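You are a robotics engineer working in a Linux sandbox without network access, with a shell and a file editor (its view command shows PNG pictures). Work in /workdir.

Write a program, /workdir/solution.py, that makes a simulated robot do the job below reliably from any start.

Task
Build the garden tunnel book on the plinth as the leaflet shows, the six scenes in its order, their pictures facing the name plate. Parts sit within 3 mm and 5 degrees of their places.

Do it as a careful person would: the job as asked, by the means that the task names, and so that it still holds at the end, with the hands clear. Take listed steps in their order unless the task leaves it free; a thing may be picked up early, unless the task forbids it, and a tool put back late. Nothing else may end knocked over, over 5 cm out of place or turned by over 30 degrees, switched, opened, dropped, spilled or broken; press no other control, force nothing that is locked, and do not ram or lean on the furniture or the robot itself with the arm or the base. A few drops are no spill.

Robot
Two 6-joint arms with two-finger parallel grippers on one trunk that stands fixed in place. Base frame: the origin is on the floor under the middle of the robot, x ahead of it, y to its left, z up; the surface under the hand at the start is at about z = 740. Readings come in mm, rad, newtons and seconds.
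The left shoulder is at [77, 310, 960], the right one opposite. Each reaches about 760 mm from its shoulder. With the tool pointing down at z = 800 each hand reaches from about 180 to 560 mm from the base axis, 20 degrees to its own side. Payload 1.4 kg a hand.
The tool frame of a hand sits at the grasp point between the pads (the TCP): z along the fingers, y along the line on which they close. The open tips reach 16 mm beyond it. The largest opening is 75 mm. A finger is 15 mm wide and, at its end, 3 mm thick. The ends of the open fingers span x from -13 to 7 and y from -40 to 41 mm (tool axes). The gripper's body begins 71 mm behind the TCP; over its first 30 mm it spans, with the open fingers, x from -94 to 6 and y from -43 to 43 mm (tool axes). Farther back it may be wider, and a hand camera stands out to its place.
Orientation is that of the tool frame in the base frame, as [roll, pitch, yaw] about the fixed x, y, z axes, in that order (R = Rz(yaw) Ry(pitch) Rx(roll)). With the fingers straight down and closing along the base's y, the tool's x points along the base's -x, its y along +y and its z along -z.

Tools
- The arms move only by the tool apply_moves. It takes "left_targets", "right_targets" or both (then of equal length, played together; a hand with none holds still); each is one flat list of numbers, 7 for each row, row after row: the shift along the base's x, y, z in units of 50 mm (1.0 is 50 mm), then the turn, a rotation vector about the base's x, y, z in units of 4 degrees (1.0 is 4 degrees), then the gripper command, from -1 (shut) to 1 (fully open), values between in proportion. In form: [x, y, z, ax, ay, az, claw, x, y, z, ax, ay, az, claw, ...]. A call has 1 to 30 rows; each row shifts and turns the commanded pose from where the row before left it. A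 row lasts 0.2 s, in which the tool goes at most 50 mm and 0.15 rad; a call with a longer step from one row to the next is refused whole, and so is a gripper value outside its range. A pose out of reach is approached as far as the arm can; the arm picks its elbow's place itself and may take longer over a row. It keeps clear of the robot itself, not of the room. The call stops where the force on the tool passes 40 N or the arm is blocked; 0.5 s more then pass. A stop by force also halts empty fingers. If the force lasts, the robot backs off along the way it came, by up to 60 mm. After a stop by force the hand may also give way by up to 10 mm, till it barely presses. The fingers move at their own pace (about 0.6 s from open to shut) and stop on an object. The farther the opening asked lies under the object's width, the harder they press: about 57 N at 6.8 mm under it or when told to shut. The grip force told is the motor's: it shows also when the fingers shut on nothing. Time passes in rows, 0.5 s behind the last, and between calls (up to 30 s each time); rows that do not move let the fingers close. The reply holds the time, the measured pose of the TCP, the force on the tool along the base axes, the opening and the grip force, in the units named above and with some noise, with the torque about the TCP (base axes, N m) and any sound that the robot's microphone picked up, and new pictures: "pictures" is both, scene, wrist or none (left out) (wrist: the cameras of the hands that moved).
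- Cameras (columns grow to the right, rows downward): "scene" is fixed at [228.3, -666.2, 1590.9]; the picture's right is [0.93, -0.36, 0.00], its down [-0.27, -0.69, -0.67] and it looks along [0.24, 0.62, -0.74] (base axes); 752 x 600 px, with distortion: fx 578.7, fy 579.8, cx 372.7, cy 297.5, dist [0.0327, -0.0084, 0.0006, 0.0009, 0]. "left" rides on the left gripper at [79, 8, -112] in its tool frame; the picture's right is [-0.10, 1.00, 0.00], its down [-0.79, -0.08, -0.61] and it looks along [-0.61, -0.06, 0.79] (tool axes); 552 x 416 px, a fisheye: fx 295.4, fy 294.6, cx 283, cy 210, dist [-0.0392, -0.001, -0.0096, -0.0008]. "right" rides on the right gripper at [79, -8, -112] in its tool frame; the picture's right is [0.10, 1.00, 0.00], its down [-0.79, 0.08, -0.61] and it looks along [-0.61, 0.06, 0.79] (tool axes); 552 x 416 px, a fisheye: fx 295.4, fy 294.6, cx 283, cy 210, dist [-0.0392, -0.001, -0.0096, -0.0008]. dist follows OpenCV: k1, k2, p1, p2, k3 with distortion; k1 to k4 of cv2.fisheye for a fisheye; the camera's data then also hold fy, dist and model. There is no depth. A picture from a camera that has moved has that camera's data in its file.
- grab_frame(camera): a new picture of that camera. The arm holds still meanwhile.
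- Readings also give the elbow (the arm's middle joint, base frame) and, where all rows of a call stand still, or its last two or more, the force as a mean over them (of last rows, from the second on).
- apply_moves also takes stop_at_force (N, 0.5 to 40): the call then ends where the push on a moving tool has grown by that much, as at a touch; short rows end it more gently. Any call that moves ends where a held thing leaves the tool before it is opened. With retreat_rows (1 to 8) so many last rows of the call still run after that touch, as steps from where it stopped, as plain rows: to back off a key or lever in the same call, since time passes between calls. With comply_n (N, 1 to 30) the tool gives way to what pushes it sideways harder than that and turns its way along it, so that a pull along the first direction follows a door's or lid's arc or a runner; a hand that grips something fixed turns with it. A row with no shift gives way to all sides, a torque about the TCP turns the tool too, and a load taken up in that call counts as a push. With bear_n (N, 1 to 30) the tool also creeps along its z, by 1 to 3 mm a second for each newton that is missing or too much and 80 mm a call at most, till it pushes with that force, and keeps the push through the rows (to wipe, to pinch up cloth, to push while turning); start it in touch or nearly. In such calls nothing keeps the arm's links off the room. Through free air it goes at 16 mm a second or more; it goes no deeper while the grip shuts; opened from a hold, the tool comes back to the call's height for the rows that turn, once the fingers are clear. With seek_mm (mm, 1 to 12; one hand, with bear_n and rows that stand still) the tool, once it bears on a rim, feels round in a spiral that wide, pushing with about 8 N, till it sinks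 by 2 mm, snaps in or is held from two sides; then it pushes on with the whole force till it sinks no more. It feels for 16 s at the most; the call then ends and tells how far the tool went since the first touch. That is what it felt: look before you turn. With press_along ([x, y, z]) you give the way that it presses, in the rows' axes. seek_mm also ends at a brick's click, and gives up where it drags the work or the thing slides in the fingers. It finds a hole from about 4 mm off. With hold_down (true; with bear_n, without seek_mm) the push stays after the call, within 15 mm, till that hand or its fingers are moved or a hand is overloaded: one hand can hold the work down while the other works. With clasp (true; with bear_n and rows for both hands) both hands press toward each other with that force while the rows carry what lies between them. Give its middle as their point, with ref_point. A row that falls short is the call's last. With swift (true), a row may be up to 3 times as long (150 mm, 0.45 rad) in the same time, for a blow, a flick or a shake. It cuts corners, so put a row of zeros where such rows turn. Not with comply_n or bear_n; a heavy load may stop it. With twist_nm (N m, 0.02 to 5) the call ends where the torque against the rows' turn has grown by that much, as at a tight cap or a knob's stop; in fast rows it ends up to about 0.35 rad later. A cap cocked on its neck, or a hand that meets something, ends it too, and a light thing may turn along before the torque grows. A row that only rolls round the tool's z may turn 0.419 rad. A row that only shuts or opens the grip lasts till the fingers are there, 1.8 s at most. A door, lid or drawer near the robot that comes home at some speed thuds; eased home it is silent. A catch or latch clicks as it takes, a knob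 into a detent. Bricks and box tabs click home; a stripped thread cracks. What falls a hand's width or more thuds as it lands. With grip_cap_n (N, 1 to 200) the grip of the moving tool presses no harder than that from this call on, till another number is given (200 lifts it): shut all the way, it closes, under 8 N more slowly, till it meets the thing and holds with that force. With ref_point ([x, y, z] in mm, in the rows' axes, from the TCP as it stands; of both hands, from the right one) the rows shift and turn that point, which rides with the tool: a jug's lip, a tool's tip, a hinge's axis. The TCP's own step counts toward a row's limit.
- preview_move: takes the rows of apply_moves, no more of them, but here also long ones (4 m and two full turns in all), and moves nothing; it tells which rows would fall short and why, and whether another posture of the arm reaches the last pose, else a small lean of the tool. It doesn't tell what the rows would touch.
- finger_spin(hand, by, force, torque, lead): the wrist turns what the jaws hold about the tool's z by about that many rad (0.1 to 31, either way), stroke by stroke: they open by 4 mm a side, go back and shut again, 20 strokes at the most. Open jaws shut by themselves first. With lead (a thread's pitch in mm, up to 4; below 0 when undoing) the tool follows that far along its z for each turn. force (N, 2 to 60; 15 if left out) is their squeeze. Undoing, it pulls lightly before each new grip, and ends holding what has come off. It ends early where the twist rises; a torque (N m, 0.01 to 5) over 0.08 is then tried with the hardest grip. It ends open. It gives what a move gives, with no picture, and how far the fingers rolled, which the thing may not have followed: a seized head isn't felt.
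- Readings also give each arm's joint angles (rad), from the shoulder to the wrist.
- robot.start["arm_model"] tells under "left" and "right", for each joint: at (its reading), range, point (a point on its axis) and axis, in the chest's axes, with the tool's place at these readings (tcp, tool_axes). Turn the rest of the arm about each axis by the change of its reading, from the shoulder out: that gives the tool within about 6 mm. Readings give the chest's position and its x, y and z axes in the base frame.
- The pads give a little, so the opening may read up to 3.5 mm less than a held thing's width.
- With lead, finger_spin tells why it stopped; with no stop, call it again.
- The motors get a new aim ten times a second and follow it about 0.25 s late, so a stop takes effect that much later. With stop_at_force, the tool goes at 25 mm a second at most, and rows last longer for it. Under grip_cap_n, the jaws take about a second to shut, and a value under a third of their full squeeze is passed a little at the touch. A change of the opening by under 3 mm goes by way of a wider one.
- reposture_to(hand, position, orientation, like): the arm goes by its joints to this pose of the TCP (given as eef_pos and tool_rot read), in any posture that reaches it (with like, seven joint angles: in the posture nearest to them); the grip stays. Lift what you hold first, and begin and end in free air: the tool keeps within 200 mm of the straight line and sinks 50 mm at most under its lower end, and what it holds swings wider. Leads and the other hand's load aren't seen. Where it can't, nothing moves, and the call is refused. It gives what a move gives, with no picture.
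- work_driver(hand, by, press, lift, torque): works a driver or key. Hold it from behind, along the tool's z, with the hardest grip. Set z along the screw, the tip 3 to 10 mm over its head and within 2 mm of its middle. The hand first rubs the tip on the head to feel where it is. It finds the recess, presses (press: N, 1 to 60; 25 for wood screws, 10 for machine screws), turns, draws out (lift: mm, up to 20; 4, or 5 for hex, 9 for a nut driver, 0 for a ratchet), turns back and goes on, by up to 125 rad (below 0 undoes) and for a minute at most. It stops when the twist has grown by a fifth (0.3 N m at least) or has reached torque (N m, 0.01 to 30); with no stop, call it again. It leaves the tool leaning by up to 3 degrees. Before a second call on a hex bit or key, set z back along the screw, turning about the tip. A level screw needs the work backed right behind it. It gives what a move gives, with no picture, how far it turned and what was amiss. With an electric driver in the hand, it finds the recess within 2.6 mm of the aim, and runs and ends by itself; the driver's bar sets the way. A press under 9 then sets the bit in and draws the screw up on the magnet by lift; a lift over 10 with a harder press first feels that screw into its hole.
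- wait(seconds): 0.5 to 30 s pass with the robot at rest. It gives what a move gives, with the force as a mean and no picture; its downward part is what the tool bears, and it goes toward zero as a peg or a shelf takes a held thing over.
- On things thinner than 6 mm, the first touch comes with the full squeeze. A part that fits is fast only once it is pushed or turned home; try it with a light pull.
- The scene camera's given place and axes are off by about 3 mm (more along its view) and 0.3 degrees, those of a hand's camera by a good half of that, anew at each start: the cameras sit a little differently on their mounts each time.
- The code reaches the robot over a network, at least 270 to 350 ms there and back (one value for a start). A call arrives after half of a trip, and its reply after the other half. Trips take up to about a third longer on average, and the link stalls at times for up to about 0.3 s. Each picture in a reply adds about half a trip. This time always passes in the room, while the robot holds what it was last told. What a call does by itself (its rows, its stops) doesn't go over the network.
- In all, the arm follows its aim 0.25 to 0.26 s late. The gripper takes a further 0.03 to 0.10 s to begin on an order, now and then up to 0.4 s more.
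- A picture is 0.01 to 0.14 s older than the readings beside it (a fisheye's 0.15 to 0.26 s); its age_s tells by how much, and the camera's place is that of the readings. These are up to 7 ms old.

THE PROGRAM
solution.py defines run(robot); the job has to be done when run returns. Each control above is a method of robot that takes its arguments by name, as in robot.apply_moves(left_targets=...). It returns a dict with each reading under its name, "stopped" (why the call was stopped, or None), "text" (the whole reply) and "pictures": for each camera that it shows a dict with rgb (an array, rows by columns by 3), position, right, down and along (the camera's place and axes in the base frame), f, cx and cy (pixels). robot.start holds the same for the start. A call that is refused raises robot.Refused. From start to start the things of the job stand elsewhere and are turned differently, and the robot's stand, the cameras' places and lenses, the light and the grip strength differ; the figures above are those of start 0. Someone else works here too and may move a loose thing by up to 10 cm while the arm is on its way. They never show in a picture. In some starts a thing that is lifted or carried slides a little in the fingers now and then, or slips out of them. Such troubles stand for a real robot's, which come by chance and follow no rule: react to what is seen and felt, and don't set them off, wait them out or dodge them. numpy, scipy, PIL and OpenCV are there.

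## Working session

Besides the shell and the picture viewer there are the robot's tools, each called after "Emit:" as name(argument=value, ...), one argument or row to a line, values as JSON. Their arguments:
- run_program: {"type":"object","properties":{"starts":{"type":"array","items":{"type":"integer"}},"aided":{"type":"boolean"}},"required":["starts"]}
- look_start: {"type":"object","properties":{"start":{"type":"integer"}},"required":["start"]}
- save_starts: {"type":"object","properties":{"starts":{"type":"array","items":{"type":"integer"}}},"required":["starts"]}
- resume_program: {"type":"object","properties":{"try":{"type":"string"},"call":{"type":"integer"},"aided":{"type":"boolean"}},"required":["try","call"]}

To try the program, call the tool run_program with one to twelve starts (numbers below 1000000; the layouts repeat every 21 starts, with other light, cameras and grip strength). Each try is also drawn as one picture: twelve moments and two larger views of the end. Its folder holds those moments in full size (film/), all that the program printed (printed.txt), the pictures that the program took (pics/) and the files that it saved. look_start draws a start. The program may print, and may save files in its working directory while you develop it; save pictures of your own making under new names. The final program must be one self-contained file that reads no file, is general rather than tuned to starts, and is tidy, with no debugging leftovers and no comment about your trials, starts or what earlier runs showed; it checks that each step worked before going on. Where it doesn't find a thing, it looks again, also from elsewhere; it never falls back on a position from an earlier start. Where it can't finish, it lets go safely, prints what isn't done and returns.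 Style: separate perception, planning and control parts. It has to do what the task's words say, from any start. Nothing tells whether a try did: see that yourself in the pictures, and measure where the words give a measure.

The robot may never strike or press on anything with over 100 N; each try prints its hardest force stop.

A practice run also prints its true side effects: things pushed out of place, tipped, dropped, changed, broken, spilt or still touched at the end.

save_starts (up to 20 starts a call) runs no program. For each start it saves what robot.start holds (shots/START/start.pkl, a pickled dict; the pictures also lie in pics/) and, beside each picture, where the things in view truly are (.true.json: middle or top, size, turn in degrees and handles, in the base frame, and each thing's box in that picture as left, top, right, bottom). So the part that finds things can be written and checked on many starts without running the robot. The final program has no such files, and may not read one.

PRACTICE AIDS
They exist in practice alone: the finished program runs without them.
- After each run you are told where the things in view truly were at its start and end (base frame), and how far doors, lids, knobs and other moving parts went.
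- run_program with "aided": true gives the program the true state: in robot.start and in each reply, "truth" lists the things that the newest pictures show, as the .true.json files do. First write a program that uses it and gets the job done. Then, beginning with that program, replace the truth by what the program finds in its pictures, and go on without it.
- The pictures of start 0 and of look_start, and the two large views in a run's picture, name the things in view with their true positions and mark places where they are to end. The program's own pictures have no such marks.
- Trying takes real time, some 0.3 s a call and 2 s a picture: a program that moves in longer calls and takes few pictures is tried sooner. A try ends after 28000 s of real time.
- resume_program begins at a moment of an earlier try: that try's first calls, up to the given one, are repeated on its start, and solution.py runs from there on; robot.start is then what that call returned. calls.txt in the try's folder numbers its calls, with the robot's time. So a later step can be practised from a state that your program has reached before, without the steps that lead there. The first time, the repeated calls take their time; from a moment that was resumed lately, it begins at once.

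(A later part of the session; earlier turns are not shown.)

```bash
cd /workdir; cat src/c_perception.py
```

```text
# ---------------------------------------------------------------- perception: pictures and edges

def tone(rgb):
    """Brightness and two hues as logarithms: their steps do not depend on the light."""
    log = np.log(np.asarray(rgb, np.float32) + 12)
    red, green, blue = log[..., 0], log[..., 1], log[..., 2]
    return np.stack([(red + green + blue) / 3, 2 * (red - green), 1.5 * ((red + green) / 2 - blue)], -1)


class Picture:
    """A picture of a hand's fisheye camera."""
    RADIUS = 283

    def __init__(self, data):
        self.rgb = data["rgb"].astype(np.float32)
        self.focal = np.array([data["f"], data["fy"]])
        self.centre = np.array([data["cx"], data["cy"]])
        self.dist = np.array(data["dist"], float)
        axes = np.transpose([data["right"], data["down"], data["along"]])
        self.pose = frame(Rotation.from_matrix(axes).as_matrix(), data["position"])

    def stretch(self, angle):
        square, k = np.minimum(angle, 1.3) ** 2, self.dist
        return 1 + square * (k[0] + square * (k[1] + square * (k[2] + square * k[3])))

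    def project(self, points):
        off = np.hypot(points[..., 0], points[..., 1]) + 1e-9
        angle = np.arctan2(off, points[..., 2])
        return points[..., :2] * (angle * self.stretch(angle) / off)[..., None] * self.focal + self.centre

    def rays(self, pixels):
        flat = (pixels - self.centre) / self.focal
        off = angle = np.linalg.norm(flat, axis=-1, keepdims=True) + 1e-9
        for _ in range(6):
            angle = off / self.stretch(angle)
        return np.concatenate([flat * np.sin(angle) / off, np.cos(angle)], -1)

    def shows(self, pixels):
        size = self.rgb.shape[1::-1]
        inside = ((pixels > 3) & (pixels < np.subtract(size, 4))).all(-1)
        return inside & (np.linalg.norm(pixels - self.centre, axis=-1) < self.RADIUS)

    def sample(self, pixels):
        pixels = pixels.astype(np.float32)
        return cv2.remap(self.rgb, pixels[..., 0], pixels[..., 1], cv2.INTER_LINEAR,
                         borderMode=cv2.BORDER_REPLICATE)

    def edges(self, pixels, normals, steps, reach):
        """Along each normal: where edges lie, and how well each matches the expected step of tone."""
        offsets = np.arange(-reach - 2, reach + 2.01, 0.5)
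        lines = pixels[:, None] + offsets[:, None] * normals[:, None]
        aside = (normals[:, ::-1] * (1, -1))[:, None]
        profile = sum(self.sample(lines + k * aside) for k in (-1, 0, 1)) / 3
        tones = tone(profile)
        change = tones[:, 4:] - tones[:, :-4]
        size = np.linalg.norm(steps, axis=1, keepdims=True)
        match = np.einsum("nsc,nc->ns", change, steps / size)
        likeness = match / (np.linalg.norm(change, axis=2) + 0.02)
        slope = np.linalg.norm(profile[:, 4:] - profile[:, :-4], axis=2) * (match > 0)
        before, here, after = slope[:, :-2], slope[:, 1:-1], slope[:, 2:]
        fine = np.clip(0.25 * (after - before) / np.maximum(2 * here - after - before, 1e-6), -0.5, 0.5)
        quality = np.clip((match - 0.04) / (0.35 * size), 0, 1) * np.clip((likeness - 0.3) / 0.4, 0, 1)
        return offsets[3:-3] + fine, quality[:, 1:-1] * ((here > before) & (here >= after))


class Shape:
    """A solid made of convex pieces, with points along its edges."""
    SPACING = 2.5

    def __init__(self, pieces, back=None):
        self.hulls = [np.array(vertices, float) for _, vertices in pieces]
        every = np.concatenate(self.hulls)
        self.low, self.high = every.min(0) - 0.1, every.max(0) + 0.1
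        self.middle = (self.low + self.high) / 2
        planes, points, tangents = [], [], []
        self.tags = []  # DEV
        for vertices in self.hulls:
            hull = ConvexHull(vertices)
            planes.append(np.unique(hull.equations.round(6) + 0.0, axis=0))
            for (face, corner), other in np.ndenumerate(hull.neighbors):
                if other > face and hull.equations[face, :3] @ hull.equations[other, :3] < 0.9999:
                    a, b = vertices[np.delete(hull.simplices[face], corner)]
                    length = np.linalg.norm(b - a)
                    count = round(length / self.SPACING)
                    points += [a + (b - a) * (k + 0.5) / count for k in range(count)]
                    tangents += [(b - a) / length] * count
                    self.tags += [(len(planes) - 1, *np.delete(hull.simplices[face], corner), (k + .5) / count) for k in range(count)]  # DEV
        most = max(map(len, planes))
        self.planes = np.array([np.resize(p, (most, 4)) for p in planes], np.float32)
        self.points, self.tangents = np.array(points), np.array(tangents)
        self.vertices = every[ConvexHull(every).vertices]
        self.colours = np.array([[COLOURS[colour]] * most for colour, _ in pieces], np.float32)
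        if back:
            self.colours[self.planes[..., 1] > 0.9] = COLOURS[back]

    def cast(self, origin, rays):
        """The rays that hit, with depth, colour and normal of each hit."""
        with np.errstate(divide="ignore", invalid="ignore"):
            a, b = (self.low - origin) / rays, (self.high - origin) / rays
            near = np.flatnonzero(np.maximum(np.minimum(a, b).max(1), 0) < np.maximum(a, b).min(1))
            normals = self.planes[..., :3]
            slope = normals.transpose(1, 0, 2) @ rays[near].T.astype(np.float32)
            depth = -(normals @ origin.astype(np.float32) + self.planes[..., 3]).T[..., None] / slope
        entries = np.where(slope < 0, depth, -np.inf)
        entry, leave = entries.max(0), np.where(slope >= 0, depth, np.inf).min(0)
        entry = np.where((entry < leave) & (entry > 0), entry, np.inf)
        hit = np.flatnonzero(np.isfinite(entry.min(0)))
        piece = entry[:, hit].argmin(0)
        face = entries[:, piece, hit].argmax(0)
        return near[hit], entry[piece, hit], self.colours[piece, face], normals[piece, face]

    def clearance(self, points):
        """About how far each point lies outside the solid."""
        return (self.planes[..., :3] @ points.T + self.planes[..., 3:]).max(1).min(0)


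def cast(solids, camera, rays):
    """Depth and expected colour along a camera's rays; solids are pairs of shape and pose."""
    depth = (TABLE - 5 - camera[2, 3]) / np.minimum(rays @ camera[2, :3], -1e-6)
    colour = np.tile(np.float32(COLOURS["table"]), (len(rays), 1))
    for shape, pose in solids:
        local = inv(pose) @ camera
        index, far, paint, normal = shape.cast(local[:3, 3], rays @ local[:3, :3].T)
        front = far < depth[index]
        shade = 0.5 + 0.5 * np.clip(normal[front] @ pose[2, :3], -0.3, 1)
        depth[index[front]], colour[index[front]] = far[front], paint[front] * shade[:, None]
    return depth, colour


def visible_edges(picture, camera, solids, shape, pose):
    """Indices of a shape's edge points that should show, and the step of tone across each."""
    local = inv(camera) @ pose
    points = apply(local, shape.points)
    pixels = picture.project(points)
    index = np.flatnonzero(picture.shows(pixels))
    far = np.linalg.norm(points[index], axis=1)
    index = index[cast(solids, camera, points[index] / far[:, None])[0] > far - 0.4]
    along = picture.project(points[index] + shape.tangents[index] @ local[:3, :3].T) - pixels[index]
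    normals = along[:, ::-1] * (-1, 1) / (np.linalg.norm(along, axis=1, keepdims=True) + 1e-9)
    beside = np.concatenate([pixels[index] + k * normals for k in (-1.6, -0.4, 0.4, 1.6)])
    tones = tone(cast(solids, camera, picture.rays(beside))[1]).reshape(4, -1, 3)
    steps = tones[2] - tones[1]
    size = np.linalg.norm(steps, axis=1)
    clean = (size > 0.2) & (np.linalg.norm(tones[3] - tones[0] - steps, axis=1) < 0.5 * size)
    return index[clean], steps[clean]


class Outline:
    """One body's visible edge points in one picture, and the edges found near them."""

    def __init__(self, body, picture, camera, solids, mask):
        self.body, self.picture = body, picture
        pose = body.pose()
        index, steps = visible_edges(picture, camera, solids, body.shape, pose)
        pixels = picture.project(apply(inv(camera) @ pose, body.shape.points[index]))
        free = ~mask[pixels[:, 1].astype(int), pixels[:, 0].astype(int)] | isinstance(body, Finger)
        self.index, self.steps = index[free], steps[free]

    def search(self, camera, spread, limit):
        """Looks for edges as far as the uncertainty of the body's pose, or the limit in pixels, allows."""
        shape, picture = self.body.shape, self.picture
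        local = inv(camera) @ self.body.pose()
        own = shape.points[self.index]
        points = apply(local, own)
        self.pixels = picture.project(points)
        moves = np.stack([picture.project(points + 0.01 * axis) - self.pixels for axis in local[:3, :3].T], 1) / 0.01
        along = np.einsum("nc,ncp->np", shape.tangents[self.index], moves)
        length = np.linalg.norm(along, axis=1) + 1e-9
        self.normals = along[:, ::-1] * (-1, 1) / length[:, None]
        across = np.einsum("ncp,np->nc", moves, self.normals)
        self.slopes = np.c_[across, np.radians(np.cross(own - shape.middle, across))]
        self.share = np.minimum(length, 1)
        self.width = np.clip(np.sqrt(((self.slopes @ spread) * self.slopes).sum(1)), 0.6, limit)
        self.places, self.quality = picture.edges(self.pixels, self.normals, self.steps,
                                                  int(2.5 * self.width.max() + 2))

    def match(self, motion):
        """Information on the body's pose from the edges nearest to where a small motion puts it."""
        expected = self.slopes @ motion
        nearness = np.exp(-0.5 * ((self.places - expected[:, None]) / (1.5 * self.width[:, None])) ** 2)
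        best = np.arange(len(expected)), (self.quality * nearness).argmax(1)
        found, quality = self.places[best], self.quality[best]
        miss = found - expected
        self.hits = (np.abs(miss) < 1) & (quality > 0.3)
        self.score = self.share @ self.hits / self.share.sum()
        self.found, self.expected, self.good = found, expected, quality  # DEV
        weight = quality * self.share / (1 + (miss / self.width) ** 2) ** 2 / (2 * self.width) ** 2
        return (self.slopes.T * weight) @ self.slopes, (self.slopes.T * weight) @ found


class Scan:
    """A picture laid flat on the table. Slides a thing's expected colours over it to find the thing."""
    CELL, LEVEL = 4.0, TABLE + 12
    LEAFLET = 715   # beyond this x stands the leaflet, as pale as a wall
    LOW, HIGH = np.array([130, -680]), np.array([780, 680])

    def __init__(self, picture, camera, solids, mask):
        self.camera = camera
        self.cells, rays = self.grid(self.LOW, self.HIGH)
        pixels = picture.project(rays)
        self.valid = picture.shows(pixels) & (rays @ camera[2, :3] < -0.35)
        columns, rows = pixels[self.valid].astype(int).T
        depth, colours = cast(solids, camera, rays[self.valid])
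        known = np.zeros_like(self.cells)
        known[self.valid] = colours
        self.valid[self.valid] = ~mask[rows, columns] & (
            camera[2, 3] + depth * (rays[self.valid] @ camera[2, :3]) < TABLE + 35)
        seen = cv2.blur(picture.sample(pixels), (2, 2)) / 2 + picture.sample(pixels) / 2
        bare = self.valid & (known == COLOURS["table"]).all(-1) & (np.abs(self.cells[..., 0] - 430) < 230)
        self.tones = tone(seen * COLOURS["table"] / (np.median(seen[bare], axis=0) if bare.any() else 128))
        self.explained = self.likeness(known)
        self.gains = {}

    def grid(self, low, high):
        xs, ys = (np.arange(a, b + 0.1, self.CELL) for a, b in zip(low, high))
        cells = np.stack(np.broadcast_arrays(xs[:, None], ys, self.LEVEL), -1)
        rays = apply(inv(self.camera), cells)
        return cells, rays / np.linalg.norm(rays, axis=-1, keepdims=True)

    def likeness(self, colour):
        expected = tone(colour)
        spread = np.float32([0.45, 0.11, 0.13]) + 0.2 * np.abs(expected - tone(COLOURS["table"]))
        return np.exp(-0.5 * (((self.tones - expected) / spread) ** 2).sum(-1)) * self.valid

    def gain(self, colour):
        """For each cell: how much better a colour explains it than the known things do."""
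        if colour not in self.gains:
            self.gains[colour] = self.likeness(colour) - self.explained
        return self.gains[colour]

    def cover(self, colour, points, normals):
        """How much a plate explains in each of its poses, given its points and its normal in each."""
        gain = np.max([self.gain(tuple(shade * np.array(colour))) for shade in (0.65, 1)], axis=0)
        gain = np.pad((gain - 0.25 * self.valid) * (self.cells[..., 0] < self.LEAFLET), 1)
        rays = points - self.camera[:3, 3]
        flat = self.camera[:2, 3] + rays[..., :2] * (self.LEVEL - self.camera[2, 3]) / np.minimum(rays[..., 2:], -1)
        cells = np.clip((flat - self.LOW) / self.CELL + 1.5, 0, np.subtract(gain.shape, 1)).astype(int)
        far = np.linalg.norm(rays, axis=-1)
        facing = np.abs(np.einsum("npc,nc->np", rays, normals)) / far
        return (gain[cells[..., 0], cells[..., 1]] * (facing + 0.12) * (300 / far) ** 2).mean(1)

    def merits(self, group, pose):
        """For the group moved to each cell: the share of its area that explains the picture better."""
        points = np.concatenate([apply(pose @ local, shape.vertices) for shape, local in group])
        eye = self.camera[:3, 3]
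        flat = eye + (points - eye) * (eye[2] - self.LEVEL) / np.maximum(eye[2] - points[:, 2:], 60)
        half = (np.abs(flat - pose[:3, 3]).max(0)[:2] // self.CELL + 4) * self.CELL
        cells, rays = self.grid(pose[:2, 3] - half, pose[:2, 3] + half)
        colours = cast([(shape, pose @ local) for shape, local in group], self.camera, rays.reshape(-1, 3))[1]
        hit = (colours != COLOURS["table"]).any(1).reshape(cells.shape[:2])
        ring = cv2.dilate(hit.astype(np.uint8), np.ones((5, 5), np.uint8)) > hit
        layers = [(self.explained - 0.7 * self.valid, ring)]
        palette, index = np.unique((colours // 12 + 0.5) * 12, axis=0, return_inverse=True)
        for k, colour in enumerate(map(tuple, palette)):
            area = hit & (index.reshape(hit.shape) == k)
            if area.sum() > 0.015 * hit.sum():
                layers.append((self.gain(colour), area))
        return sum(cv2.filter2D(gain.astype(np.float32), -1, area.astype(np.float32), borderType=cv2.BORDER_CONSTANT)
                   for gain, area in layers) / max(hit.sum(), 1)

    def best(self, group, pose, yaws, radius):
        """Merit and pose of the best match, with the pose turned by each yaw and shifted by up to a radius."""
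        near = np.linalg.norm(self.cells[..., :2] - pose[:2, 3], axis=-1) < radius
        found = []
        for yaw in yaws:
            turned = frame(turn(z=yaw)[:3, :3] @ pose[:3, :3], pose[:3, 3])
            merits = np.where(near, self.merits(group, turned), -1)
            cell = np.unravel_index(merits.argmax(), merits.shape)
            found.append((merits[cell], shift(*self.cells[cell][:2] - pose[:2, 3]) @ turned))
        return max(found, key=lambda match: match[0])

    def nearby(self, group, pose):
        """Merit and pose of a group that may have been pushed away from a pose."""
        _, pose = self.best(group, pose, range(-90, 90, 10), 140)
        return self.best(group, pose, range(-9, 10, 3), 50)

    def anywhere(self, group):
        """Merit and pose of a group, whose first shape is about alike when turned round, anywhere in view."""
        spots = self.cells[self.valid][:, :2]
        middle = np.average(spots, 0, np.linalg.norm(spots - self.camera[:2, 3], axis=1) ** -2)
        _, pose = self.best(group[:1], shift(*middle, TABLE), range(0, 180, 9), np.inf)
        _, pose = self.best(group, pose, range(0, 360, 90), 100)
        return self.best(group, pose, range(-12, 13, 3), 50)


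def tumbled(scans, wall, spot):
    """Merit and rough pose of a wall that has fallen near a spot: random poses are bred to fit all scans."""
    grid = np.array(corners((0,), range(-49, 50, 7), range(1, 100, 7)))
    plate = grid[wall.clearance(grid) < 0] * (0, 1, 1) - wall.middle * (0, 1, 1)
    dice = np.random.default_rng(len(scans))
    places = dice.normal((*spot, TABLE + 30), (70, 70, 15), (12000, 3))
    turns = Rotation.from_quat(dice.normal(size=(len(places), 4)))
    for spread, kept in zip(np.geomspace(14, 1, 16), np.geomspace(300, 20, 16).astype(int)):
        rots = turns.as_matrix()
        points = places[:, None] + plate @ rots.transpose(0, 2, 1)
        merits = np.mean([scan.cover(COLOURS["wall"], points, rots[..., 0]) for scan in scans], axis=0)
        lowest = points[..., 2].min(1) - TABLE
        merits -= 0.01 * np.abs(lowest - np.clip(lowest, 3, 35))
        best = np.argsort(-merits)[:kept]
        found = merits[best[0]], frame(rots[best[0]], places[best[0]]) @ shift(*-wall.middle)
        parents = np.repeat(best, 2000 // kept)
        moves = dice.normal(0, spread, (len(parents), 6)) * dice.uniform(0, 1, (len(parents), 1))
        places = places[parents] + moves[:, :3]
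        turns = Rotation.from_rotvec(1.5 * moves[:, 3:], degrees=True) * turns[parents]
    return found
```

```bash
cd /workdir; cat src/d_world.py
```

```text
# ---------------------------------------------------------------- perception: the estimate

class Body:
    """A rigid thing whose pose is estimated relative to what carries it."""

    def __init__(self, world, name, shape=None):
        self.world, self.name, self.shape = world, name, shape
        self.rows = world.add_rows(np.zeros(6))
        self.parent = self.anchor = self.pivot = None
        self.lost = True

    def put(self, parent, local, doubt, pivot=np.eye(4)):
        """Starts the body's estimate anew; the doubt is about the axes of its pivot."""
        self.parent, self.anchor, self.pivot, self.lost = parent, local @ pivot, inv(pivot), False
        self.world.reset(self.rows, doubt)

    def forget(self):
        """Marks the body as missing; its pose stays the one that it had last."""
        self.put(None, self.pose(), np.zeros(6))
        self.lost = True

    def local(self):
        return self.anchor @ step(self.world.state[self.rows]) @ self.pivot

    def pose(self):
        return self.parent.pose() @ self.local() if self.parent else self.local()

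    def root(self):
        """The thing that carries this one and stands on the table or is held."""
        return self.parent.root() if isinstance(self.parent, Body) else self

    def found(self):
        return not self.root().lost

    def outer(self):
        return apply(self.pose(), self.shape.vertices)

    def motions(self):
        """How each number of the estimate moves the body."""
        if not self.parent:
            motions, carrier = np.zeros((6, len(self.world.state))), np.eye(4)
        else:
            motions, carrier = self.parent.motions(), self.parent.pose()
        motions[:, self.rows] += adjoint(carrier @ self.anchor @ shift(*self.world.state[self.rows][:3]))
        return motions


class Finger(Body):
    pass


class Hand:
    """A tool's true pose: its reading, corrected for the errors of the arm's foot, joints and links.
    The joints' errors turn the tool everywhere, but hardly shift it in the middle of its work."""
    OFFSET, SAG, STRETCH = [1, 1, 1.3, 3, 2.5, 2.5], [0.7] * 3, [1.0] * 3
    PLAY = np.array([0.08, 0.08, 0.08, 0.12, 0.12, 0.15])

    def __init__(self, world, side, start):
        self.world, self.side = world, side
        self.arm = Arm(start["arm_model"][side], np.array(start["chest position"]))
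        middle = shift(500, 0.75 * self.arm.base[1], 800)
        joints = self.arm.solve(middle @ DOWN)[0]
        _, points, axes = self.arm.chain(joints)
        self.usual_loads = self.arm.loads(joints)
        self.usual_shifts = np.radians(np.cross(axes, middle[:3, 3] - points)).T
        self.foot = Body(world, side + " foot")
        self.foot.put(None, middle, (3, 3, 3, 0.6, 0.6, 0.6))
        self.rows = world.add_rows(np.r_[self.OFFSET, self.PLAY, self.SAG, self.STRETCH])
        self.shape = Shape(palm_pieces())
        self.fingers = [Finger(world, side + " finger", Shape(finger_pieces(sign))) for sign in (-1, 1)]
        self.reading = self.joints = self.opening = self.known = None
        self.read(start)
        self.camera = Body(world, side + " camera")
        self.camera.put(self, inv(self.reading) @ Picture(start["pictures"][side]).pose, (1.5, 1.5, 1.5, 0.2, 0.2, 0.2))

    def read(self, reply):
        joints = np.array(reply[self.side + "_joint angles"])[Arm.MOVING]
        if self.joints is not None:
            self.world.fade(self.rows[6:12], np.exp(-np.sqrt(np.abs(joints - self.joints).max() / 0.5)), self.PLAY)
        rot = Rotation.from_euler("xyz", reply[self.side + "_tool_rot"]).as_matrix()
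        self.joints, self.reading, self.known = joints, frame(rot, reply[self.side + "_eef_pos"]), None
        self.opening = reply[self.side + "_opening"]
        for finger, sign in zip(self.fingers, (-1, 1)):
            finger.put(self, shift(y=sign * self.opening / 2), (0.2, 0.4, 0.2, 0.1, 0.1, 0.1))

    def correct(self, reading, joints):
        """The true pose for a reading, and how the arm's errors move it."""
        errors = self.world.state[self.rows]
        loads = self.arm.loads(joints) - self.usual_loads
        angles = errors[:6] + errors[6:12] + np.r_[0, loads * errors[12:15], 0, 0]
        bent, points, axes = self.arm.chain(joints + np.radians(angles))
        links = np.diff(points[1:5], axis=0)
        links /= np.linalg.norm(links, axis=1, keepdims=True)
        moved = errors[15:] @ links - self.usual_shifts @ errors[:6]
        turns = np.r_[np.radians(np.cross(points + moved, axes)).T, axes.T]
        motions = np.c_[turns, turns, turns[:, 1:4] * loads, np.r_[links.T, np.zeros((3, 3))]]
        motions[:3, :6] -= self.usual_shifts
        foot = self.foot.pose() @ inv(self.foot.anchor)
        return foot @ shift(*moved) @ bent @ inv(self.arm.chain(joints)[0]) @ reading, adjoint(foot) @ motions

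    def current(self):
        if self.known is None or self.known[0] is not self.world.state:
            self.known = self.world.state, self.correct(self.reading, self.joints)
        return self.known[1]

    def pose(self):
        return self.current()[0]

    def motions(self):
        motions = self.foot.motions()
        motions[:, self.rows] = self.current()[1]
        return motions

    def reading_for(self, pose):
        """The reading at which the tool truly has this pose."""
        reading = pose
        for _ in range(3):
            reading = reading @ inv(self.correct(reading, self.arm.solve(reading)[0])[0]) @ pose
        return reading


class World:
    """A Kalman filter over the arms' errors and all things' poses."""
    MISFIT = np.array([0.15, 0.15, 0.15, 0.15, 0.15, 0.15])
    LIMITS = (14, 10, 7, 5, 3.3, 2.2, 1.4, 0.9, 0.6)

    def __init__(self, start):
        self.state, self.spread = np.zeros(0), np.zeros((0, 0))
        self.hands = {side: Hand(self, side, start) for side in SIDES}
        self.things = {name: Body(self, name, shape) for name, shape in kit().items()}
        for holders in BOARDS.values():
            for name in holders:
                self.stand(self.things[name])

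    def stand(self, part, lean=0):
        """Starts anew on a part that stands in its holder, where a thin one can lean either way."""
        board, holder = self.holder(part)
        doubt = (1.5, 1, 0.4, 0.3, 1, 0.5) if part.name in WALLS else (1, 0.5, 0.4, 1 if lean else 3.5, 0.3, 0.6)
        part.put(board, holder @ turn(x=lean), doubt)

    def holder(self, part):
        """The board that a part comes on and its place there; none for a thing that comes on the table."""
        return next(((self.things[board], shift(*holders[part.name], HOLDER_FLOOR))
                     for board, holders in BOARDS.items() if part.name in holders), None)

    def jostle(self, body):
        """Allows for what a touch may have done to a thing on the table and to the parts in its holders."""
        if not body.parent:
            self.loosen(body, (2.5, 2.5, 0, 0, 0, 0.8))
        if body.name in BOARDS:
            for part in self.riders(body):
                self.stand(part)

    def other(self, hand):
        return self.hands[SIDES[hand.side == "left"]]

    def add_rows(self, doubt):
        rows = len(self.state) + np.arange(len(doubt))
        self.state, self.spread = np.pad(self.state, (0, len(rows))), np.pad(self.spread, (0, len(rows)))
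        self.reset(rows, doubt)
        return rows

    def fade(self, rows, kept, doubt):
        """Keeps only a share of what is known about these rows."""
        self.state = self.state.copy()
        self.state[rows] *= kept
        self.spread[rows] *= kept
        self.spread[:, rows] *= kept
        self.spread[rows, rows] += (1 - kept ** 2) * np.square(doubt)

    def reset(self, rows, doubt):
        self.fade(rows, 0, doubt)

    def loosen(self, body, doubt):
        self.spread[body.rows, body.rows] += np.square(doubt)

    def placed(self):
        return [body for body in self.things.values() if body.found()]

    def missing(self):
        return [body for body in self.things.values() if body.lost]

    def held(self, hand):
        return next((body for body in self.things.values() if body.parent is hand), None)

    def riders(self, body):
        return [rider for thing in self.things.values() if thing.parent is body
                for rider in [thing] + self.riders(thing)]

    def solids(self, spared=()):
        hands = list(self.hands.values())
        bodies = self.placed() + hands + hands[0].fingers + hands[1].fingers
        return [(body.shape, body.pose()) for body in bodies if body not in spared]

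    def save(self):
        places = {body: (body.parent, body.anchor, body.pivot, body.lost) for body in self.things.values()}
        return self.state.copy(), self.spread.copy(), places

    def restore(self, saved):
        self.state, self.spread = saved[0].copy(), saved[1].copy()
        for body, place in saved[2].items():
            body.parent, body.anchor, body.pivot, body.lost = place

    def mask(self, hand, picture):
        """The pixels that the camera's own gripper may cover."""
        mask = np.zeros(picture.rgb.shape[:2], np.uint8)
        view = inv(hand.camera.pose())
        for body in hand.fingers + [hand]:
            pixels = picture.project(apply(view @ body.pose(), body.shape.points))
            cv2.fillConvexPoly(mask, cv2.convexHull(pixels.round().astype(np.int32)), 1)
        return cv2.dilate(mask, np.ones((5, 5), np.uint8)) > 0

    def relative(self, bodies, viewer):
        """How the estimate moves each body, about its own middle, relative to the viewer."""
        own = viewer.motions()
        return np.concatenate([adjoint(inv(body.pose() @ shift(*body.shape.middle))) @ (body.motions() - own)
                               for body in bodies])

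    def outlines(self, hand, picture, bodies):
        camera, solids, mask = hand.camera.pose(), self.solids(), self.mask(hand, picture)
        found = [Outline(body, picture, camera, solids, mask) for body in bodies]
        return [outline for outline in found if len(outline.index) > 8]

    def observe(self, hand, picture, bodies):
        """Fits the bodies' edges to a picture, coarse to fine. Returns the outline of each body in view."""
        prior, outlines, moved, widest = self.state, [], np.inf, np.inf
        for limit in self.LIMITS:
            if limit > 1.5 * widest:
                continue
            if moved > 0.7:
                outlines, moved = self.outlines(hand, picture, bodies), 0
            if not outlines:
                self.state = prior
                return {}
            links = self.relative([outline.body for outline in outlines], hand.camera)
            spread = links @ self.spread @ links.T + np.diag(np.tile(self.MISFIT ** 2, len(outlines)))
            blocks = [slice(6 * k, 6 * k + 6) for k in range(len(outlines))]
            for outline, block in zip(outlines, blocks):
                outline.search(hand.camera.pose(), spread[block, block], limit)
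            widest = max(outline.width.max() for outline in outlines)
            before, motion = links @ (self.state - prior), np.zeros(len(spread))
            info, pull = np.zeros_like(spread), np.zeros(len(spread))
            for _ in range(5):
                for outline, block in zip(outlines, blocks):
                    info[block, block], pull[block] = outline.match(motion[block])
                    if limit < 1 and outline.score < 0.3:
                        info[block, block], pull[block] = 0, 0
                gain = np.linalg.inv(np.eye(len(spread)) + info @ spread)
                change = gain @ (pull + info @ before)
                motion = spread @ change - before
            self.state = prior + self.spread @ links.T @ change
            moved += max(np.abs(outline.slopes @ motion[block]).max() for outline, block in zip(outlines, blocks))
        shared = links @ self.spread
        self.spread = self.spread - shared.T @ gain @ info @ shared
        self.spread = (self.spread + self.spread.T) / 2
        return {outline.body: outline for outline in outlines}

    def survey(self, hand, picture):
        """Fits all that should be in view. Returns the outline of each body."""
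        return self.observe(hand, picture, self.placed() + ([] if self.held(hand) else hand.fingers))

    def group(self, body):
        """The shapes of a thing and of all that it carries, with their poses relative to it."""
        def local(thing):
            return np.eye(4) if thing is body else local(thing.parent) @ thing.local()
        return [(thing.shape, local(thing)) for thing in [body] + self.riders(body)]

    def scan(self, hand, picture, spared=()):
        return Scan(picture, hand.camera.pose(), self.solids(spared), self.mask(hand, picture))

    def set_down(self, body, pose, doubt=100):
        """Starts anew on a thing that stands on the table. Only the roof can lie askew, on a board's edge."""
        high, askew = (4, 4) if body.name == "roof" else (0.1, 0.05)
        height = BOARD_TOP / 2 if body.name == "roof" else 0
        body.put(None, shift(z=height) @ level(pose), (doubt, doubt, high, askew, askew, min(doubt, 20)))

    def confirm(self, hand, picture, body, guess, least):
        """Keeps a guess at a missing body's place only if enough of its edges show and bear it out."""
        saved = self.save()
        guess()
        outlines = self.observe(hand, picture, [body] + self.riders(body))
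        note("  fit", scores(outlines), unstep(body.pose()))  # DEV
        if extent(outlines, [body]) < least or support(outlines, [body]) < 0.55:
            self.restore(saved)

    def discover(self, hand, picture):
        """Searches a picture for the missing things that stand on the table, the clearest first."""
        missing = [body for body in self.missing() if not self.holder(body)]
        while missing:
            scan = self.scan(hand, picture)
            merit, pose, body = max(((*scan.anywhere(self.group(body)), body) for body in missing),
                                    key=lambda match: match[0])
            note("discover", body.name, merit, unstep(pose))  # DEV
            if merit < 0.2:
                return
            if body.name == "plinth" and body.anchor is not None and gap(pose, body.pose())[1] > 90:
                pose = pose @ turn(z=180)   # from above, its two ends look alike
            missing.remove(body)
            self.confirm(hand, picture, body, functools.partial(self.set_down, body, pose), 150)

    def discover_fallen(self, hand, picture, wall, scans):
        """Searches for a wall that lies or leans anywhere. Its edges tell which way round it is."""
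        merit, rough = tumbled(scans, wall.shape, wall.pose()[:2, 3])
        note("tumbled", merit, apply(rough, wall.shape.middle), rough[:3, 0])  # DEV
        if merit < 0.08:
            return
        saved, middle, fits = self.save(), shift(*wall.shape.middle), []
        for flip, roll in itertools.product((0, 180), range(0, 360, 90)):
            wall.put(None, rough @ middle @ turn(z=flip) @ turn(x=roll) @ inv(middle), np.full(6, 8), middle)
            outlines = self.observe(hand, picture, [wall])
            fits.append((extent(outlines, [wall]) * (support(outlines, [wall]) - 0.4), wall.pose()))
            note("   way", flip, roll, scores(outlines))  # DEV
            self.restore(saved)
        _, pose = max(fits, key=lambda fit: fit[0])
        self.confirm(hand, picture, wall, functools.partial(wall.put, None, pose, np.full(6, 4), middle), 150)

    def guesses(self, hand, picture, body):
        """The ways in which a body may have moved unseen, each as a change of the estimate."""
        def pushed():
            scan = self.scan(hand, picture, [body] + self.riders(body))
            self.set_down(body, scan.nearby(self.group(body), body.pose())[1])

        if not body.parent:
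            return [pushed]
        if isinstance(body.parent, Hand):
            return [lambda: self.loosen(body, (8, 0.5, 8, 2, 12, 1))]
        if body.parent.name in BOARDS:
            return [lambda: self.stand(body, 4), lambda: self.stand(body, -4)]
        return [lambda: self.loosen(body, (3, 3, 6, 3, 3, 2))]

    def track(self, hand, picture, *things):
        """Fits a picture. Where one of the things or its carrier fits badly, tries whether it has moved.
        Returns the outline of each body in view."""
        prior = self.save()
        outlines = self.survey(hand, picture)
        for thing in dict.fromkeys([thing.root() for thing in things] + list(things)):
            bodies = [thing] + self.riders(thing)
            for guess in self.guesses(hand, picture, thing):
                length, share = extent(outlines, bodies), support(outlines, bodies)
                if length < 30 or share > 0.5:
                    break
                fitted = self.save()
                self.restore(prior)
                guess()
                changed = self.save()
                others = self.survey(hand, picture)
                better = support(others, bodies)
                note("   second guess", thing.name, length, share, extent(others, bodies), better)  # DEV
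                if better > 0.5 and better * extent(others, bodies) > 1.3 * share * length + 10:
                    prior, outlines = changed, others
                else:
                    self.restore(fitted)
        note("   look", hand.side[0], things[0].name, scores(outlines))  # DEV
        return outlines

    def plate_side(self, hand, picture):
        """The sign of y at the plinth's end that bears the name plate; 0 if no end is in plain view."""
        camera, pose = hand.camera.pose(), self.things["plinth"].pose()
        eye = apply(inv(pose), camera[:3, 3])
        side = np.sign(eye[1])
        spots = np.array(corners(range(-66, 67, 4), (side * 60.5,), (18, 21)))
        points = apply(inv(camera) @ pose, spots)
        far, pixels = np.linalg.norm(points, axis=1), picture.project(points)
        slant = (abs(eye[1]) - 60) / far.mean()
        if slant < 0.3 or not picture.shows(pixels).all():
            return 0
        columns, rows = pixels.astype(int).T
        free = ~self.mask(hand, picture)[rows, columns] & (cast(self.solids(), camera, points / far[:, None])[0] > far - 3)
        if free.mean() < 0.8:
            return 0
        tones, off = tone(picture.sample(pixels[None])[0]), np.abs(spots[:, 0])
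        contrast = np.median(tones[free & (off < 27)], 0) - np.median(tones[free & (off > 33)], 0)
        note("plate", side, slant, contrast)  # DEV
        self.contrast = side, slant, contrast  # DEV
        brassy = contrast @ (1, -0.5, 1)
        return side if brassy > 0.45 else -side if brassy < 0.2 else 0


def extent(outlines, bodies):
    """How many points along the bodies' edges a picture should show."""
    return sum(outlines[body].share.sum() for body in bodies if body in outlines)


def support(outlines, bodies):
    """The share of the bodies' visible edges that a picture bears out."""
    hits = sum(outlines[body].share @ outlines[body].hits for body in bodies if body in outlines)
    return hits / max(extent(outlines, bodies), 1)
```

```bash
cd /workdir; cat src/f_planning.py src/g_control.py
```

```text
# ---------------------------------------------------------------- planning: grips and seats

TIP = 15.0     # from the tool's grasp point to the fingertips
EMPTY = 0.4    # fingers that are nearer to each other hold nothing
ROOM = 0.04    # the least distance of a joint from its limit


class Handle:
    """Where fingertips take a thing: x lies along the pads, y across them and z points up."""

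    def __init__(self, pose, width, below, play):
        self.pose, self.width, self.below, self.play = pose, width, below, play
        self.opening = width + 2 * play

    def tool(self, flip, tilt):
        return self.pose @ turn(z=flip) @ turn(y=-tilt) @ DOWN @ shift(z=-TIP)

    def fits(self, opening):
        return max(EMPTY, self.width - 3.5) < opening < self.width + 2.5


RIMS = [Handle(shift(x, 0, 17) @ turn(z=90), 17, 9, 2.8) for x in both(65.5)]
TAB = Handle(shift(z=89) @ turn(z=90), 8, 11, 8)   # holds a wall that has slid down in the fingers


def handle_of(name):
    if name in SCENES:
        return Handle(shift(z=58), 2.2, 16, 9)
    if name == "crest":
        return Handle(shift(z=28), 4, 19, 10)
    if name == "roof":
        return Handle(shift(z=11.5), 24, 11, 12)
    return Handle(shift(3.5, 0, 72) @ turn(z=90), 15, 28, 8)


class Seat:
    """Where a part belongs. Its mouth is the pose at which the part begins to enter, between its guides."""

    def __init__(self, carrier, local, depth, guides=(), slack=1.3):
        self.carrier, self.local, self.depth, self.guides, self.slack = carrier, local, depth, guides, slack

    def mouth(self):
        pose = (self.carrier.pose() if self.carrier else np.eye(4)) @ self.local @ shift(z=self.depth)
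        if self.guides:
            a, b = (apply(inv(pose) @ body.pose(), point) for body, point in self.guides)
            pose = pose @ shift(*(a + b)[:2] / 2) @ turn(z=np.degrees(np.arctan((a - b)[1] / (a - b)[0])))
        return pose

    def pose(self):
        return self.mouth() @ shift(z=-self.depth)

    def offset(self, part):
        """How far the part's foot is off sideways, and how high it is above the mouth."""
        foot = part.shape.vertices[part.shape.vertices[:, 2] < 0.1]
        offsets = apply(inv(self.mouth()) @ part.pose(), foot) - foot
        return float(np.abs(offsets[:, :2]).max()), float(offsets[:, 2].mean())

    def holds(self, part):
        if part.parent is not self.carrier:
            return False
        off, above = self.offset(part)
        return off < self.slack + 1.5 and above + self.depth < self.slack + 1.2


def seats_of(world, name):
    things = world.things
    plinth = things["plinth"]
    walls = [things[wall] for wall in WALLS if things[wall].parent is plinth and wall != name]
    if name in SCENES:
        y = 40 - 16 * SCENES.index(name)
        guides = [(wall, (4, y * np.sign(wall.local()[1, 1]), 88)) for wall in walls]
        return [Seat(plinth, shift(0, y, 26), 76, guides)]
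    if name == "roof":
        guides = [(wall, (0, 0, 98)) for wall in walls]
        return [Seat(plinth, shift(z=102) @ turn(z=yaw), 10, guides) for yaw in (0, 180)]
    if name == "crest":
        roof = things["roof"]
        return [Seat(roof, turn(z=0 if roof.local()[0, 0] > 0 else 180) @ shift(z=6), 16, slack=0.8)]
    slots = [turn(z=yaw) @ shift(-53, 0, 12) for yaw in (0, 180)]
    return [Seat(plinth, slot, 14) for slot in slots if all(gap(slot, wall.local())[0] > 50 for wall in walls)]


def seated(world, part):
    return part.root().name == "plinth" and any(seat.holds(part) for seat in seats_of(world, part.name))


class Grip:
    """A hand's way to hold a handle."""

    def __init__(self, hand, handle, flip, tilt, seat=None):
        self.hand, self.handle, self.flip, self.tilt, self.seat = hand, handle, flip, tilt, seat
        self.name = "%s flip %d tilt %d" % (hand.side, flip, tilt)  # DEV

    @property
    def held(self):
        """The tool's pose on the thing."""
        return self.handle.tool(self.flip, self.tilt)

    def tipped(self, pose):
        """A thing's pose, tipped about its foot as far as the arm's reach demands; the angle; the joints' room."""
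        def tip(lean):
            return pose @ step(np.r_[0, 0, 0, lean * self.handle.pose[:3, 0]])

        way = max((-1, 1), key=lambda sign: self.hand.arm.room(tip(5 * sign) @ self.held))
        for lean in range(25):
            tool = tip(way * lean) @ self.held
            room = room_at(self.hand, tool, shift(z=10) @ tool)
            if room > ROOM or room < -1.5:
                break
        return tip(way * lean), lean, room

    def settled(self, part):
        """The part's pose in the hand, once the pads have shut on it where it stands."""
        axes = frame(self.handle.pose[:3, :3])
        off = unstep(inv(axes) @ self.held @ inv(self.hand.pose()) @ part.pose() @ axes)
        return inv(self.held) @ axes @ step(off * (1, 0, 1, 0, 1, 0)) @ inv(axes)

    def reaches(self, seat, slant):
        """Whether the hand can bring its part into a seat, tipped by no more than a slant."""
        _, lean, room = self.tipped(seat.mouth())
        return lean <= slant and room > ROOM and room_at(self.hand, seat.pose() @ self.held) > 0


def room_at(hand, *poses):
    """How far the joints stay from their limits at these poses, both truly and as they are read."""
    return hand.arm.room(*poses, *map(hand.reading_for, poses))


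def hand_points(hand, opening):
    """Points on the gripper and its camera, in the tool's frame."""
    fingers = [finger.shape.points[::3] + (0, sign * opening / 2, 0) for finger, sign in zip(hand.fingers, (-1, 1))]
    lens = hand.camera.anchor[:3, 3] + corners((-10, 22), both(15), (-25, 6))
    return np.concatenate(fingers + [hand.shape.points[::3], lens])


def distance_to(bodies, points):
    """About how far points stay from the bodies, up to 40 mm."""
    least = 40
    for body in bodies:
        local = apply(inv(body.pose()), points)
        local = local[((local > body.shape.low - 40) & (local < body.shape.high + 40)).all(1)]
        if len(local):
            least = min(least, body.shape.clearance(local).min())
    return least


def clearance(world, points, spared=()):
    """How far points stay from the table and from all things but the spared ones."""
    return min(points[:, 2].min() - TABLE, distance_to([body for body in world.placed() if body not in spared], points))


def plan_grip(world, part, seats):
    """The easiest way to take a part and bring it to one of its seats."""
    handle, pose, options = handle_of(part.name), part.pose(), []
    for hand, flip, tilt in itertools.product(world.hands.values(), (0, 180), range(-15, 36, 5)):
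        grip = Grip(hand, handle, flip, tilt)
        taken, lean, room = grip.tipped(pose)
        if room < ROOM or clearance(world, apply(taken @ grip.held, hand_points(hand, handle.opening)), [part]) < 2:
            continue
        for seat in seats:
            low = seat.pose() @ grip.held
            if room_at(hand, low) < ROOM or clearance(world, apply(low, hand_points(hand, handle.width + 7)), [part]) < 1.5:
                continue
            _, slant, far = grip.tipped(seat.mouth())
            if slant <= 5:
                cost = abs(tilt - 8) / 10 + (lean + slant) / 2 + 10 * max(0, 0.15 - room) + 10 * max(0, 0.25 - far)
                options.append((cost, Grip(hand, handle, flip, tilt, seat)))
    return cheapest(options)


def cheapest(options):
    return min(options, key=lambda option: option[0], default=(0, None))[1]


# ---------------------------------------------------------------- planning: the plinth's place

REACH = 400.0   # from an arm's foot: here its wrist can turn the two walls to face each other


def askew(world, pose):
    """By how much a pose of the plinth is turned from the line on which the walls are brought."""
    board = world.things["wall board"].pose()[:3, 3]
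    base = min((hand.arm.base for hand in world.hands.values()), key=lambda base: np.linalg.norm(board - base))
    return (heading(pose) - np.degrees(np.arctan2(pose[1, 3] - base[1], pose[0, 3] - base[0])) + 90) % 180 - 90


def within_reach(world):
    pose = world.things["plinth"].pose()
    return abs(askew(world, pose)) < 9 and all(
        abs(np.linalg.norm(pose[:2, 3] - hand.arm.base[:2]) - REACH) < 30 for hand in world.hands.values())


def swept(body, poses):
    """Points round the body's foot at each of these poses."""
    foot = body.shape.points[body.shape.points[:, 2] < 2][::2] * (1, 1, 0) + (0, 0, BOARD_TOP / 2)
    return np.concatenate([apply(pose, foot) for pose in poses])


def plan_slide(world):
    """Poses through which the plinth slides to where both arms reach it, clear of the boards."""
    plinth, options = world.things["plinth"], []
    start, base = plinth.pose(), world.hands["left"].arm.base
    ideal = base[0] + np.sqrt(REACH ** 2 - base[1] ** 2)
    for x, y, late in itertools.product((0, -12, 12), (0, -12, 12, -24, 24), (1, 2, 3)):
        way = (ideal + x, y) - start[:2, 3]
        yaw = -askew(world, shift(*way) @ start)
        path = [shift(share * way[0], share ** late * way[1]) @ start @ turn(z=share ** late * yaw)
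                for share in np.linspace(0, 1, 13)[1:]]
        board, roof = (distance_to([world.things[name] for name in names], swept(plinth, path[2:]))
                       for names in (BOARDS, ["roof"]))
        options.append((np.hypot(x, y) + late + 4 * max(0, 25 - board) + 2 * max(0, 25 - max(roof, 0)), path))
    return cheapest(options)


def plan_drag(world, path):
    """The grip on the plinth's rim that gets farthest along a path, and the poses that it gets to."""
    plinth, options = world.things["plinth"], []
    for hand, rim, flip, tilt in itertools.product(world.hands.values(), RIMS, (0, 180), range(-10, 31, 5)):
        tool, points = rim.tool(flip, tilt), hand_points(hand, rim.opening)
        room, count = room_at(hand, shift(z=12) @ plinth.pose() @ tool), -1
        for pose in [plinth.pose()] + path:
            here = room_at(hand, pose @ tool)
            if min(here, room) < ROOM or clearance(world, apply(pose @ tool, points), [plinth]) < 5:
                break
            room, count = min(room, here), count + 1
        if count > 1:
            cost = abs(tilt) / 10 + 10 * max(0, 0.3 - room) - 10 * count
            options.append((cost, (Grip(hand, rim, flip, tilt), path[:count])))
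    return cheapest(options) or (None, [])


def free_seats(world, part, path):
    """Places on the table, near a part, at which it is out of the way of the plinth's path and of all else."""
    others = [body for body in world.placed() if body is not part]
    lane = swept(world.things["plinth"], path)
    poses = [shift(x, y, TABLE) @ turn(z=heading(part.pose()) + yaw)
             for x, y, yaw in itertools.product((320, 360), range(-320, 321, 40), (0, 90))]
    poses = [pose for pose in poses if distance_to(others, swept(part, [pose])) > 15
             and np.linalg.norm(lane - pose[:3, 3], axis=1).min() > 130]
    return [Seat(None, pose, 0, slack=8) for pose in sorted(poses, key=lambda pose: gap(pose, part.pose())[0])[:8]]


# ---------------------------------------------------------------- planning: paths and views

RUNG = 12.0    # the step in which hands rise and sink
APART = 12.0   # the least distance between the arms on their ways
TIPS = np.array([[0, 0, TIP]])


def rise(hand, pose, load, height):
    """Poses that lift the tool until its load is above a height. The hand leans as its reach demands."""
    middle = apply(pose, (load.min(0) + load.max(0)) / 2)
    out = apply(pose, Arm.WRIST)[:2] - hand.arm.base[:2]
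    axis = np.array([out[1], -out[0], 0]) / np.linalg.norm(out)
    path, lean = [], 0

    def rung(angle):
        return shift(*middle) @ step(np.r_[0, 0, RUNG * len(path), angle * axis]) @ shift(*-middle) @ pose

    while not path or apply(path[-1], load)[:, 2].min() < height:
        angles = lean + np.array(sorted(range(50, -51, -1), key=abs))
        lean = next((angle for angle in angles if room_at(hand, rung(angle)) > ROOM), lean)
        path.append(rung(lean))
    return path


def ladder(hand, pose, far):
    """Poses from one upward, until the fingertips have risen that far."""
    return rise(hand, pose, TIPS, apply(pose, TIPS)[0, 2] + far - 0.5)


def bridge(hand, start, goal, load):
    """Poses between two others, by way of the joints, on which the load keeps its height."""
    a, b = hand.arm.solve(start)[0], hand.arm.solve(goal)[0]
    count = int(np.abs(b - a).max() / 0.05) + 1
    floor = min(apply(pose, load)[:, 2].min() for pose in (start, goal))
    path = [hand.arm.chain(a + (b - a) * k / count)[0] for k in range(1, count)]
    return [shift(z=max(0, floor - apply(pose, load)[:, 2].min())) @ pose for pose in path]


def route(world, hand, goal):
    """Three legs of poses that take the tool up, over all things and down to a pose."""
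    part = world.held(hand)
    load = np.array(corners(both(7), both(hand.opening / 2 + 3), (TIP,)))
    if part:
        load = apply(part.local(), part.shape.vertices)
    tops = [body.outer()[:, 2].max() for body in world.placed() if not isinstance(body.parent, Hand)]
    height = 20 + (max(tops) if not world.missing() else TABLE + 150)
    up, down = rise(hand, hand.pose(), load, height), rise(hand, goal, load, height)
    return [up[1:], bridge(hand, up[-1], down[-1], load) + down[-1:], down[-2::-1]]


def rest_pose(hand):
    return shift(280, 1.2 * hand.arm.base[1], 950) @ DOWN


def arm_balls(hand, pose):
    """Centres and radii of balls that cover a hand and its forearm."""
    joints = hand.arm.chain(hand.arm.solve(pose)[0])[1]
    own = apply(pose, [(-10, 0, -15), (-45, 0, -85), (-45, 0, -150), (25, 0, -135), (85, 0, -122)])
    return np.r_[own, np.linspace(joints[2], joints[3], 5), joints[4:5]], np.r_[40, 65, 45, 25, 25, [50] * 6]


def arms_apart(hand, pose, other, other_pose):
    (a, a_radii), (b, b_radii) = arm_balls(hand, pose), arm_balls(other, other_pose)
    return (np.linalg.norm(a[:, None] - b, axis=2) - a_radii[:, None] - b_radii).min()


def leeway(world, hand, goal):
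    """How far a hand's route to a pose stays from the other arm."""
    other = world.other(hand)
    return min(arms_apart(hand, pose, other, other.pose()) for leg in route(world, hand, goal) for pose in leg)


def view_pose(target, yaw, pitch, distance, aim):
    """A tool pose whose camera sees the target by an angle off the fingers' direction."""
    pose = turn(z=yaw) @ turn(y=-pitch) @ DOWN
    ray = np.array([-np.sin(np.radians(aim)), 0, np.cos(np.radians(aim))])
    return shift(*target) @ pose @ shift(*-(distance * ray + (79, 0, -112)))


def plan_overview(hand, spot, yaw):
    """Where a hand looks down on a spot of the table as steeply as it can; the yaw counts toward the other hand."""
    for pitch, distance in itertools.product(range(0, 41, 5), (350, 320)):
        pose = view_pose((*spot, TABLE), -yaw * np.sign(hand.arm.base[1]), pitch, distance, 17)
        if room_at(hand, pose) > 0.1:
            return pose
    return None


def plan_watch(world, hand, target, facing, tools):
    """Where a hand has a good view of a face while the other hand takes these poses."""
    options = []
    for yaw, pitch, distance in itertools.product(range(10, 131, 15), (45, 35, 25), (280, 310, 340, 380)):
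        pose = view_pose(target, -yaw * np.sign(hand.arm.base[1]), pitch, distance, 22)
        ray = (target - apply(pose, (79, 0, -112))) / distance
        options.append((min(abs(ray @ facing), 0.7) - distance / 500, len(options), pose))
    for _, _, pose in sorted(options, reverse=True):
        if (room_at(hand, pose) > 0.1 and min(arms_apart(hand, pose, world.other(hand), tool) for tool in tools) > 25
                and clearance(world, apply(pose, hand_points(hand, 75))) > 30 and leeway(world, hand, pose) > APART):
            return pose
    return None


# ---------------------------------------------------------------- control: moving the hands

class Trouble(Exception):
    """A step has not worked."""


def change(a, b):
    """The shift and turn from one pose to another, in the base's axes."""
    return np.r_[b[:3, 3] - a[:3, 3], Rotation.from_matrix(b[:3, :3] @ a[:3, :3].T).as_rotvec(degrees=True)]


class Driver:
    """Moves the hands to true poses and hands the readings on to the estimate."""
    ROW_MM, ROW_DEG, OPEN = 40.0, 7.5, 75.0

    def __init__(self, robot, world):
        self.robot, self.world = robot, world
        self.jaws = {side: self.OPEN for side in SIDES}
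        self.lag = {side: np.zeros(6) for side in SIDES}

    def call(self, control, **arguments):
        try:
            return control(**arguments)
        except self.robot.Refused as refusal:
            raise Trouble(f"the robot has refused: {refusal}") from None

    def play(self, hand, readings, rest=1, **options):
        """Sends the steps along these readings, and then rows that stand still."""
        goals = [hand.reading] + readings
        goals += goals[-1:] * rest
        steps = [change(a, b) for a, b in zip(goals, goals[1:])]
        rows = [[*six[:3] / 50, *six[3:] / 4, 2 * self.jaws[hand.side] / self.OPEN - 1] for six in steps]
        for first in range(0, len(rows), 30):
            goal = goals[min(first + 30, len(rows))]
            targets = {hand.side + "_targets": np.ravel(rows[first:first + 30]).tolist()}
            reply = self.call(self.robot.apply_moves, **targets, **options)
            for each in self.world.hands.values():
                each.read(reply)
            remark(reply, hand, goal)  # DEV
            if reply["stopped"]:
                self.lag[hand.side] = np.zeros(6)
                raise Trouble(f"the {hand.side} arm has stopped: {reply['stopped']}")
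            if gap(hand.reading, goal)[0] > 45:
                raise Trouble(f"the {hand.side} hand has not got to its place")
        self.lag[hand.side] += change(hand.reading, goals[-1])

    def follow(self, hand, *legs):
        """Plays the legs of a path with as few rows as keep close to it, pausing at the end of each."""
        rows = [hand.reading]
        for leg in filter(None, legs):
            fine = rows[-1:]
            for reading in map(hand.reading_for, leg):
                start = fine[-1]
                far, angle = gap(start, reading)
                count = int(max(far / self.ROW_MM, angle / self.ROW_DEG) * 4) + 1
                fine += [blend(start, reading, (k + 1) / count) for k in range(count)]
            for here, after in zip(fine[1:], fine[2:]):
                far, angle = gap(rows[-1], after)
                bend = gap(rows[-1], here)[0] + gap(here, after)[0] - far
                if far > self.ROW_MM or angle > self.ROW_DEG or bend > 0.7:
                    rows.append(here)
            rows += fine[-1:] * 2
        self.play(hand, rows[1:], rest=0)

    def glide(self, hand, poses, pace, **options):
        """Moves the tool in straight lines through true poses, by so many mm a row."""
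        rows = [hand.reading]
        for pose in poses:
            start, goal = rows[-1], hand.reading_for(pose)
            far, angle = gap(start, goal)
            count = int(max(far / pace, angle / 2.5)) + 1
            rows += [blend(start, goal, (k + 1) / count) for k in range(count)]
        self.play(hand, rows[1:], **options)

    def lift(self, hand, far):
        path = ladder(hand, hand.pose(), far)[1:]
        try:
            self.follow(hand, path)
        except Trouble:   # a finger that brushes what it has let go of ends the move
            if self.world.held(hand):
                raise
            self.follow(hand, path[-1:])

    def park(self, hand):
        if gap(hand.pose(), rest_pose(hand))[0] > 40:
            self.follow(hand, *route(self.world, hand, rest_pose(hand)))

    def make_way(self, hand):
        """Parks a hand; first the other one, if that is in its way."""
        other = self.world.other(hand)
        if leeway(self.world, hand, rest_pose(hand)) < min(0, leeway(self.world, other, rest_pose(other))):
            self.park(other)
        self.park(hand)

    def travel(self, hand, pose, opening=None, legs=3):
        """Takes the tool up, over all things and down to a pose; the other hand makes way if it has to.
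        The jaws change only when they are up."""
        if leeway(self.world, hand, pose) < APART:
            self.make_way(self.world.other(hand))
        path = route(self.world, hand, pose)[:legs]
        if opening is not None and opening != self.jaws[hand.side]:
            self.follow(hand, path.pop(0))
            self.jaws[hand.side] = opening
        self.follow(hand, *path)

    def set_jaws(self, hand, opening, **options):
        self.jaws[hand.side] = opening
        self.play(hand, [], rest=2, **options)
        self.lag[hand.side] = np.zeros(6)

    def relax(self, hand, sink):
        """Takes back the pull that the soft joints have built up since the jaws were set, and sinks a little."""
        back, pose = shift(z=-sink) @ step(-self.lag[hand.side]), hand.pose()
        self.follow(hand, [frame(back[:3, :3] @ pose[:3, :3], pose[:3, 3] + back[:3, 3])])

    def snap(self, hand):
        return Picture(self.call(self.robot.grab_frame, camera=hand.side)["pictures"][hand.side])
```

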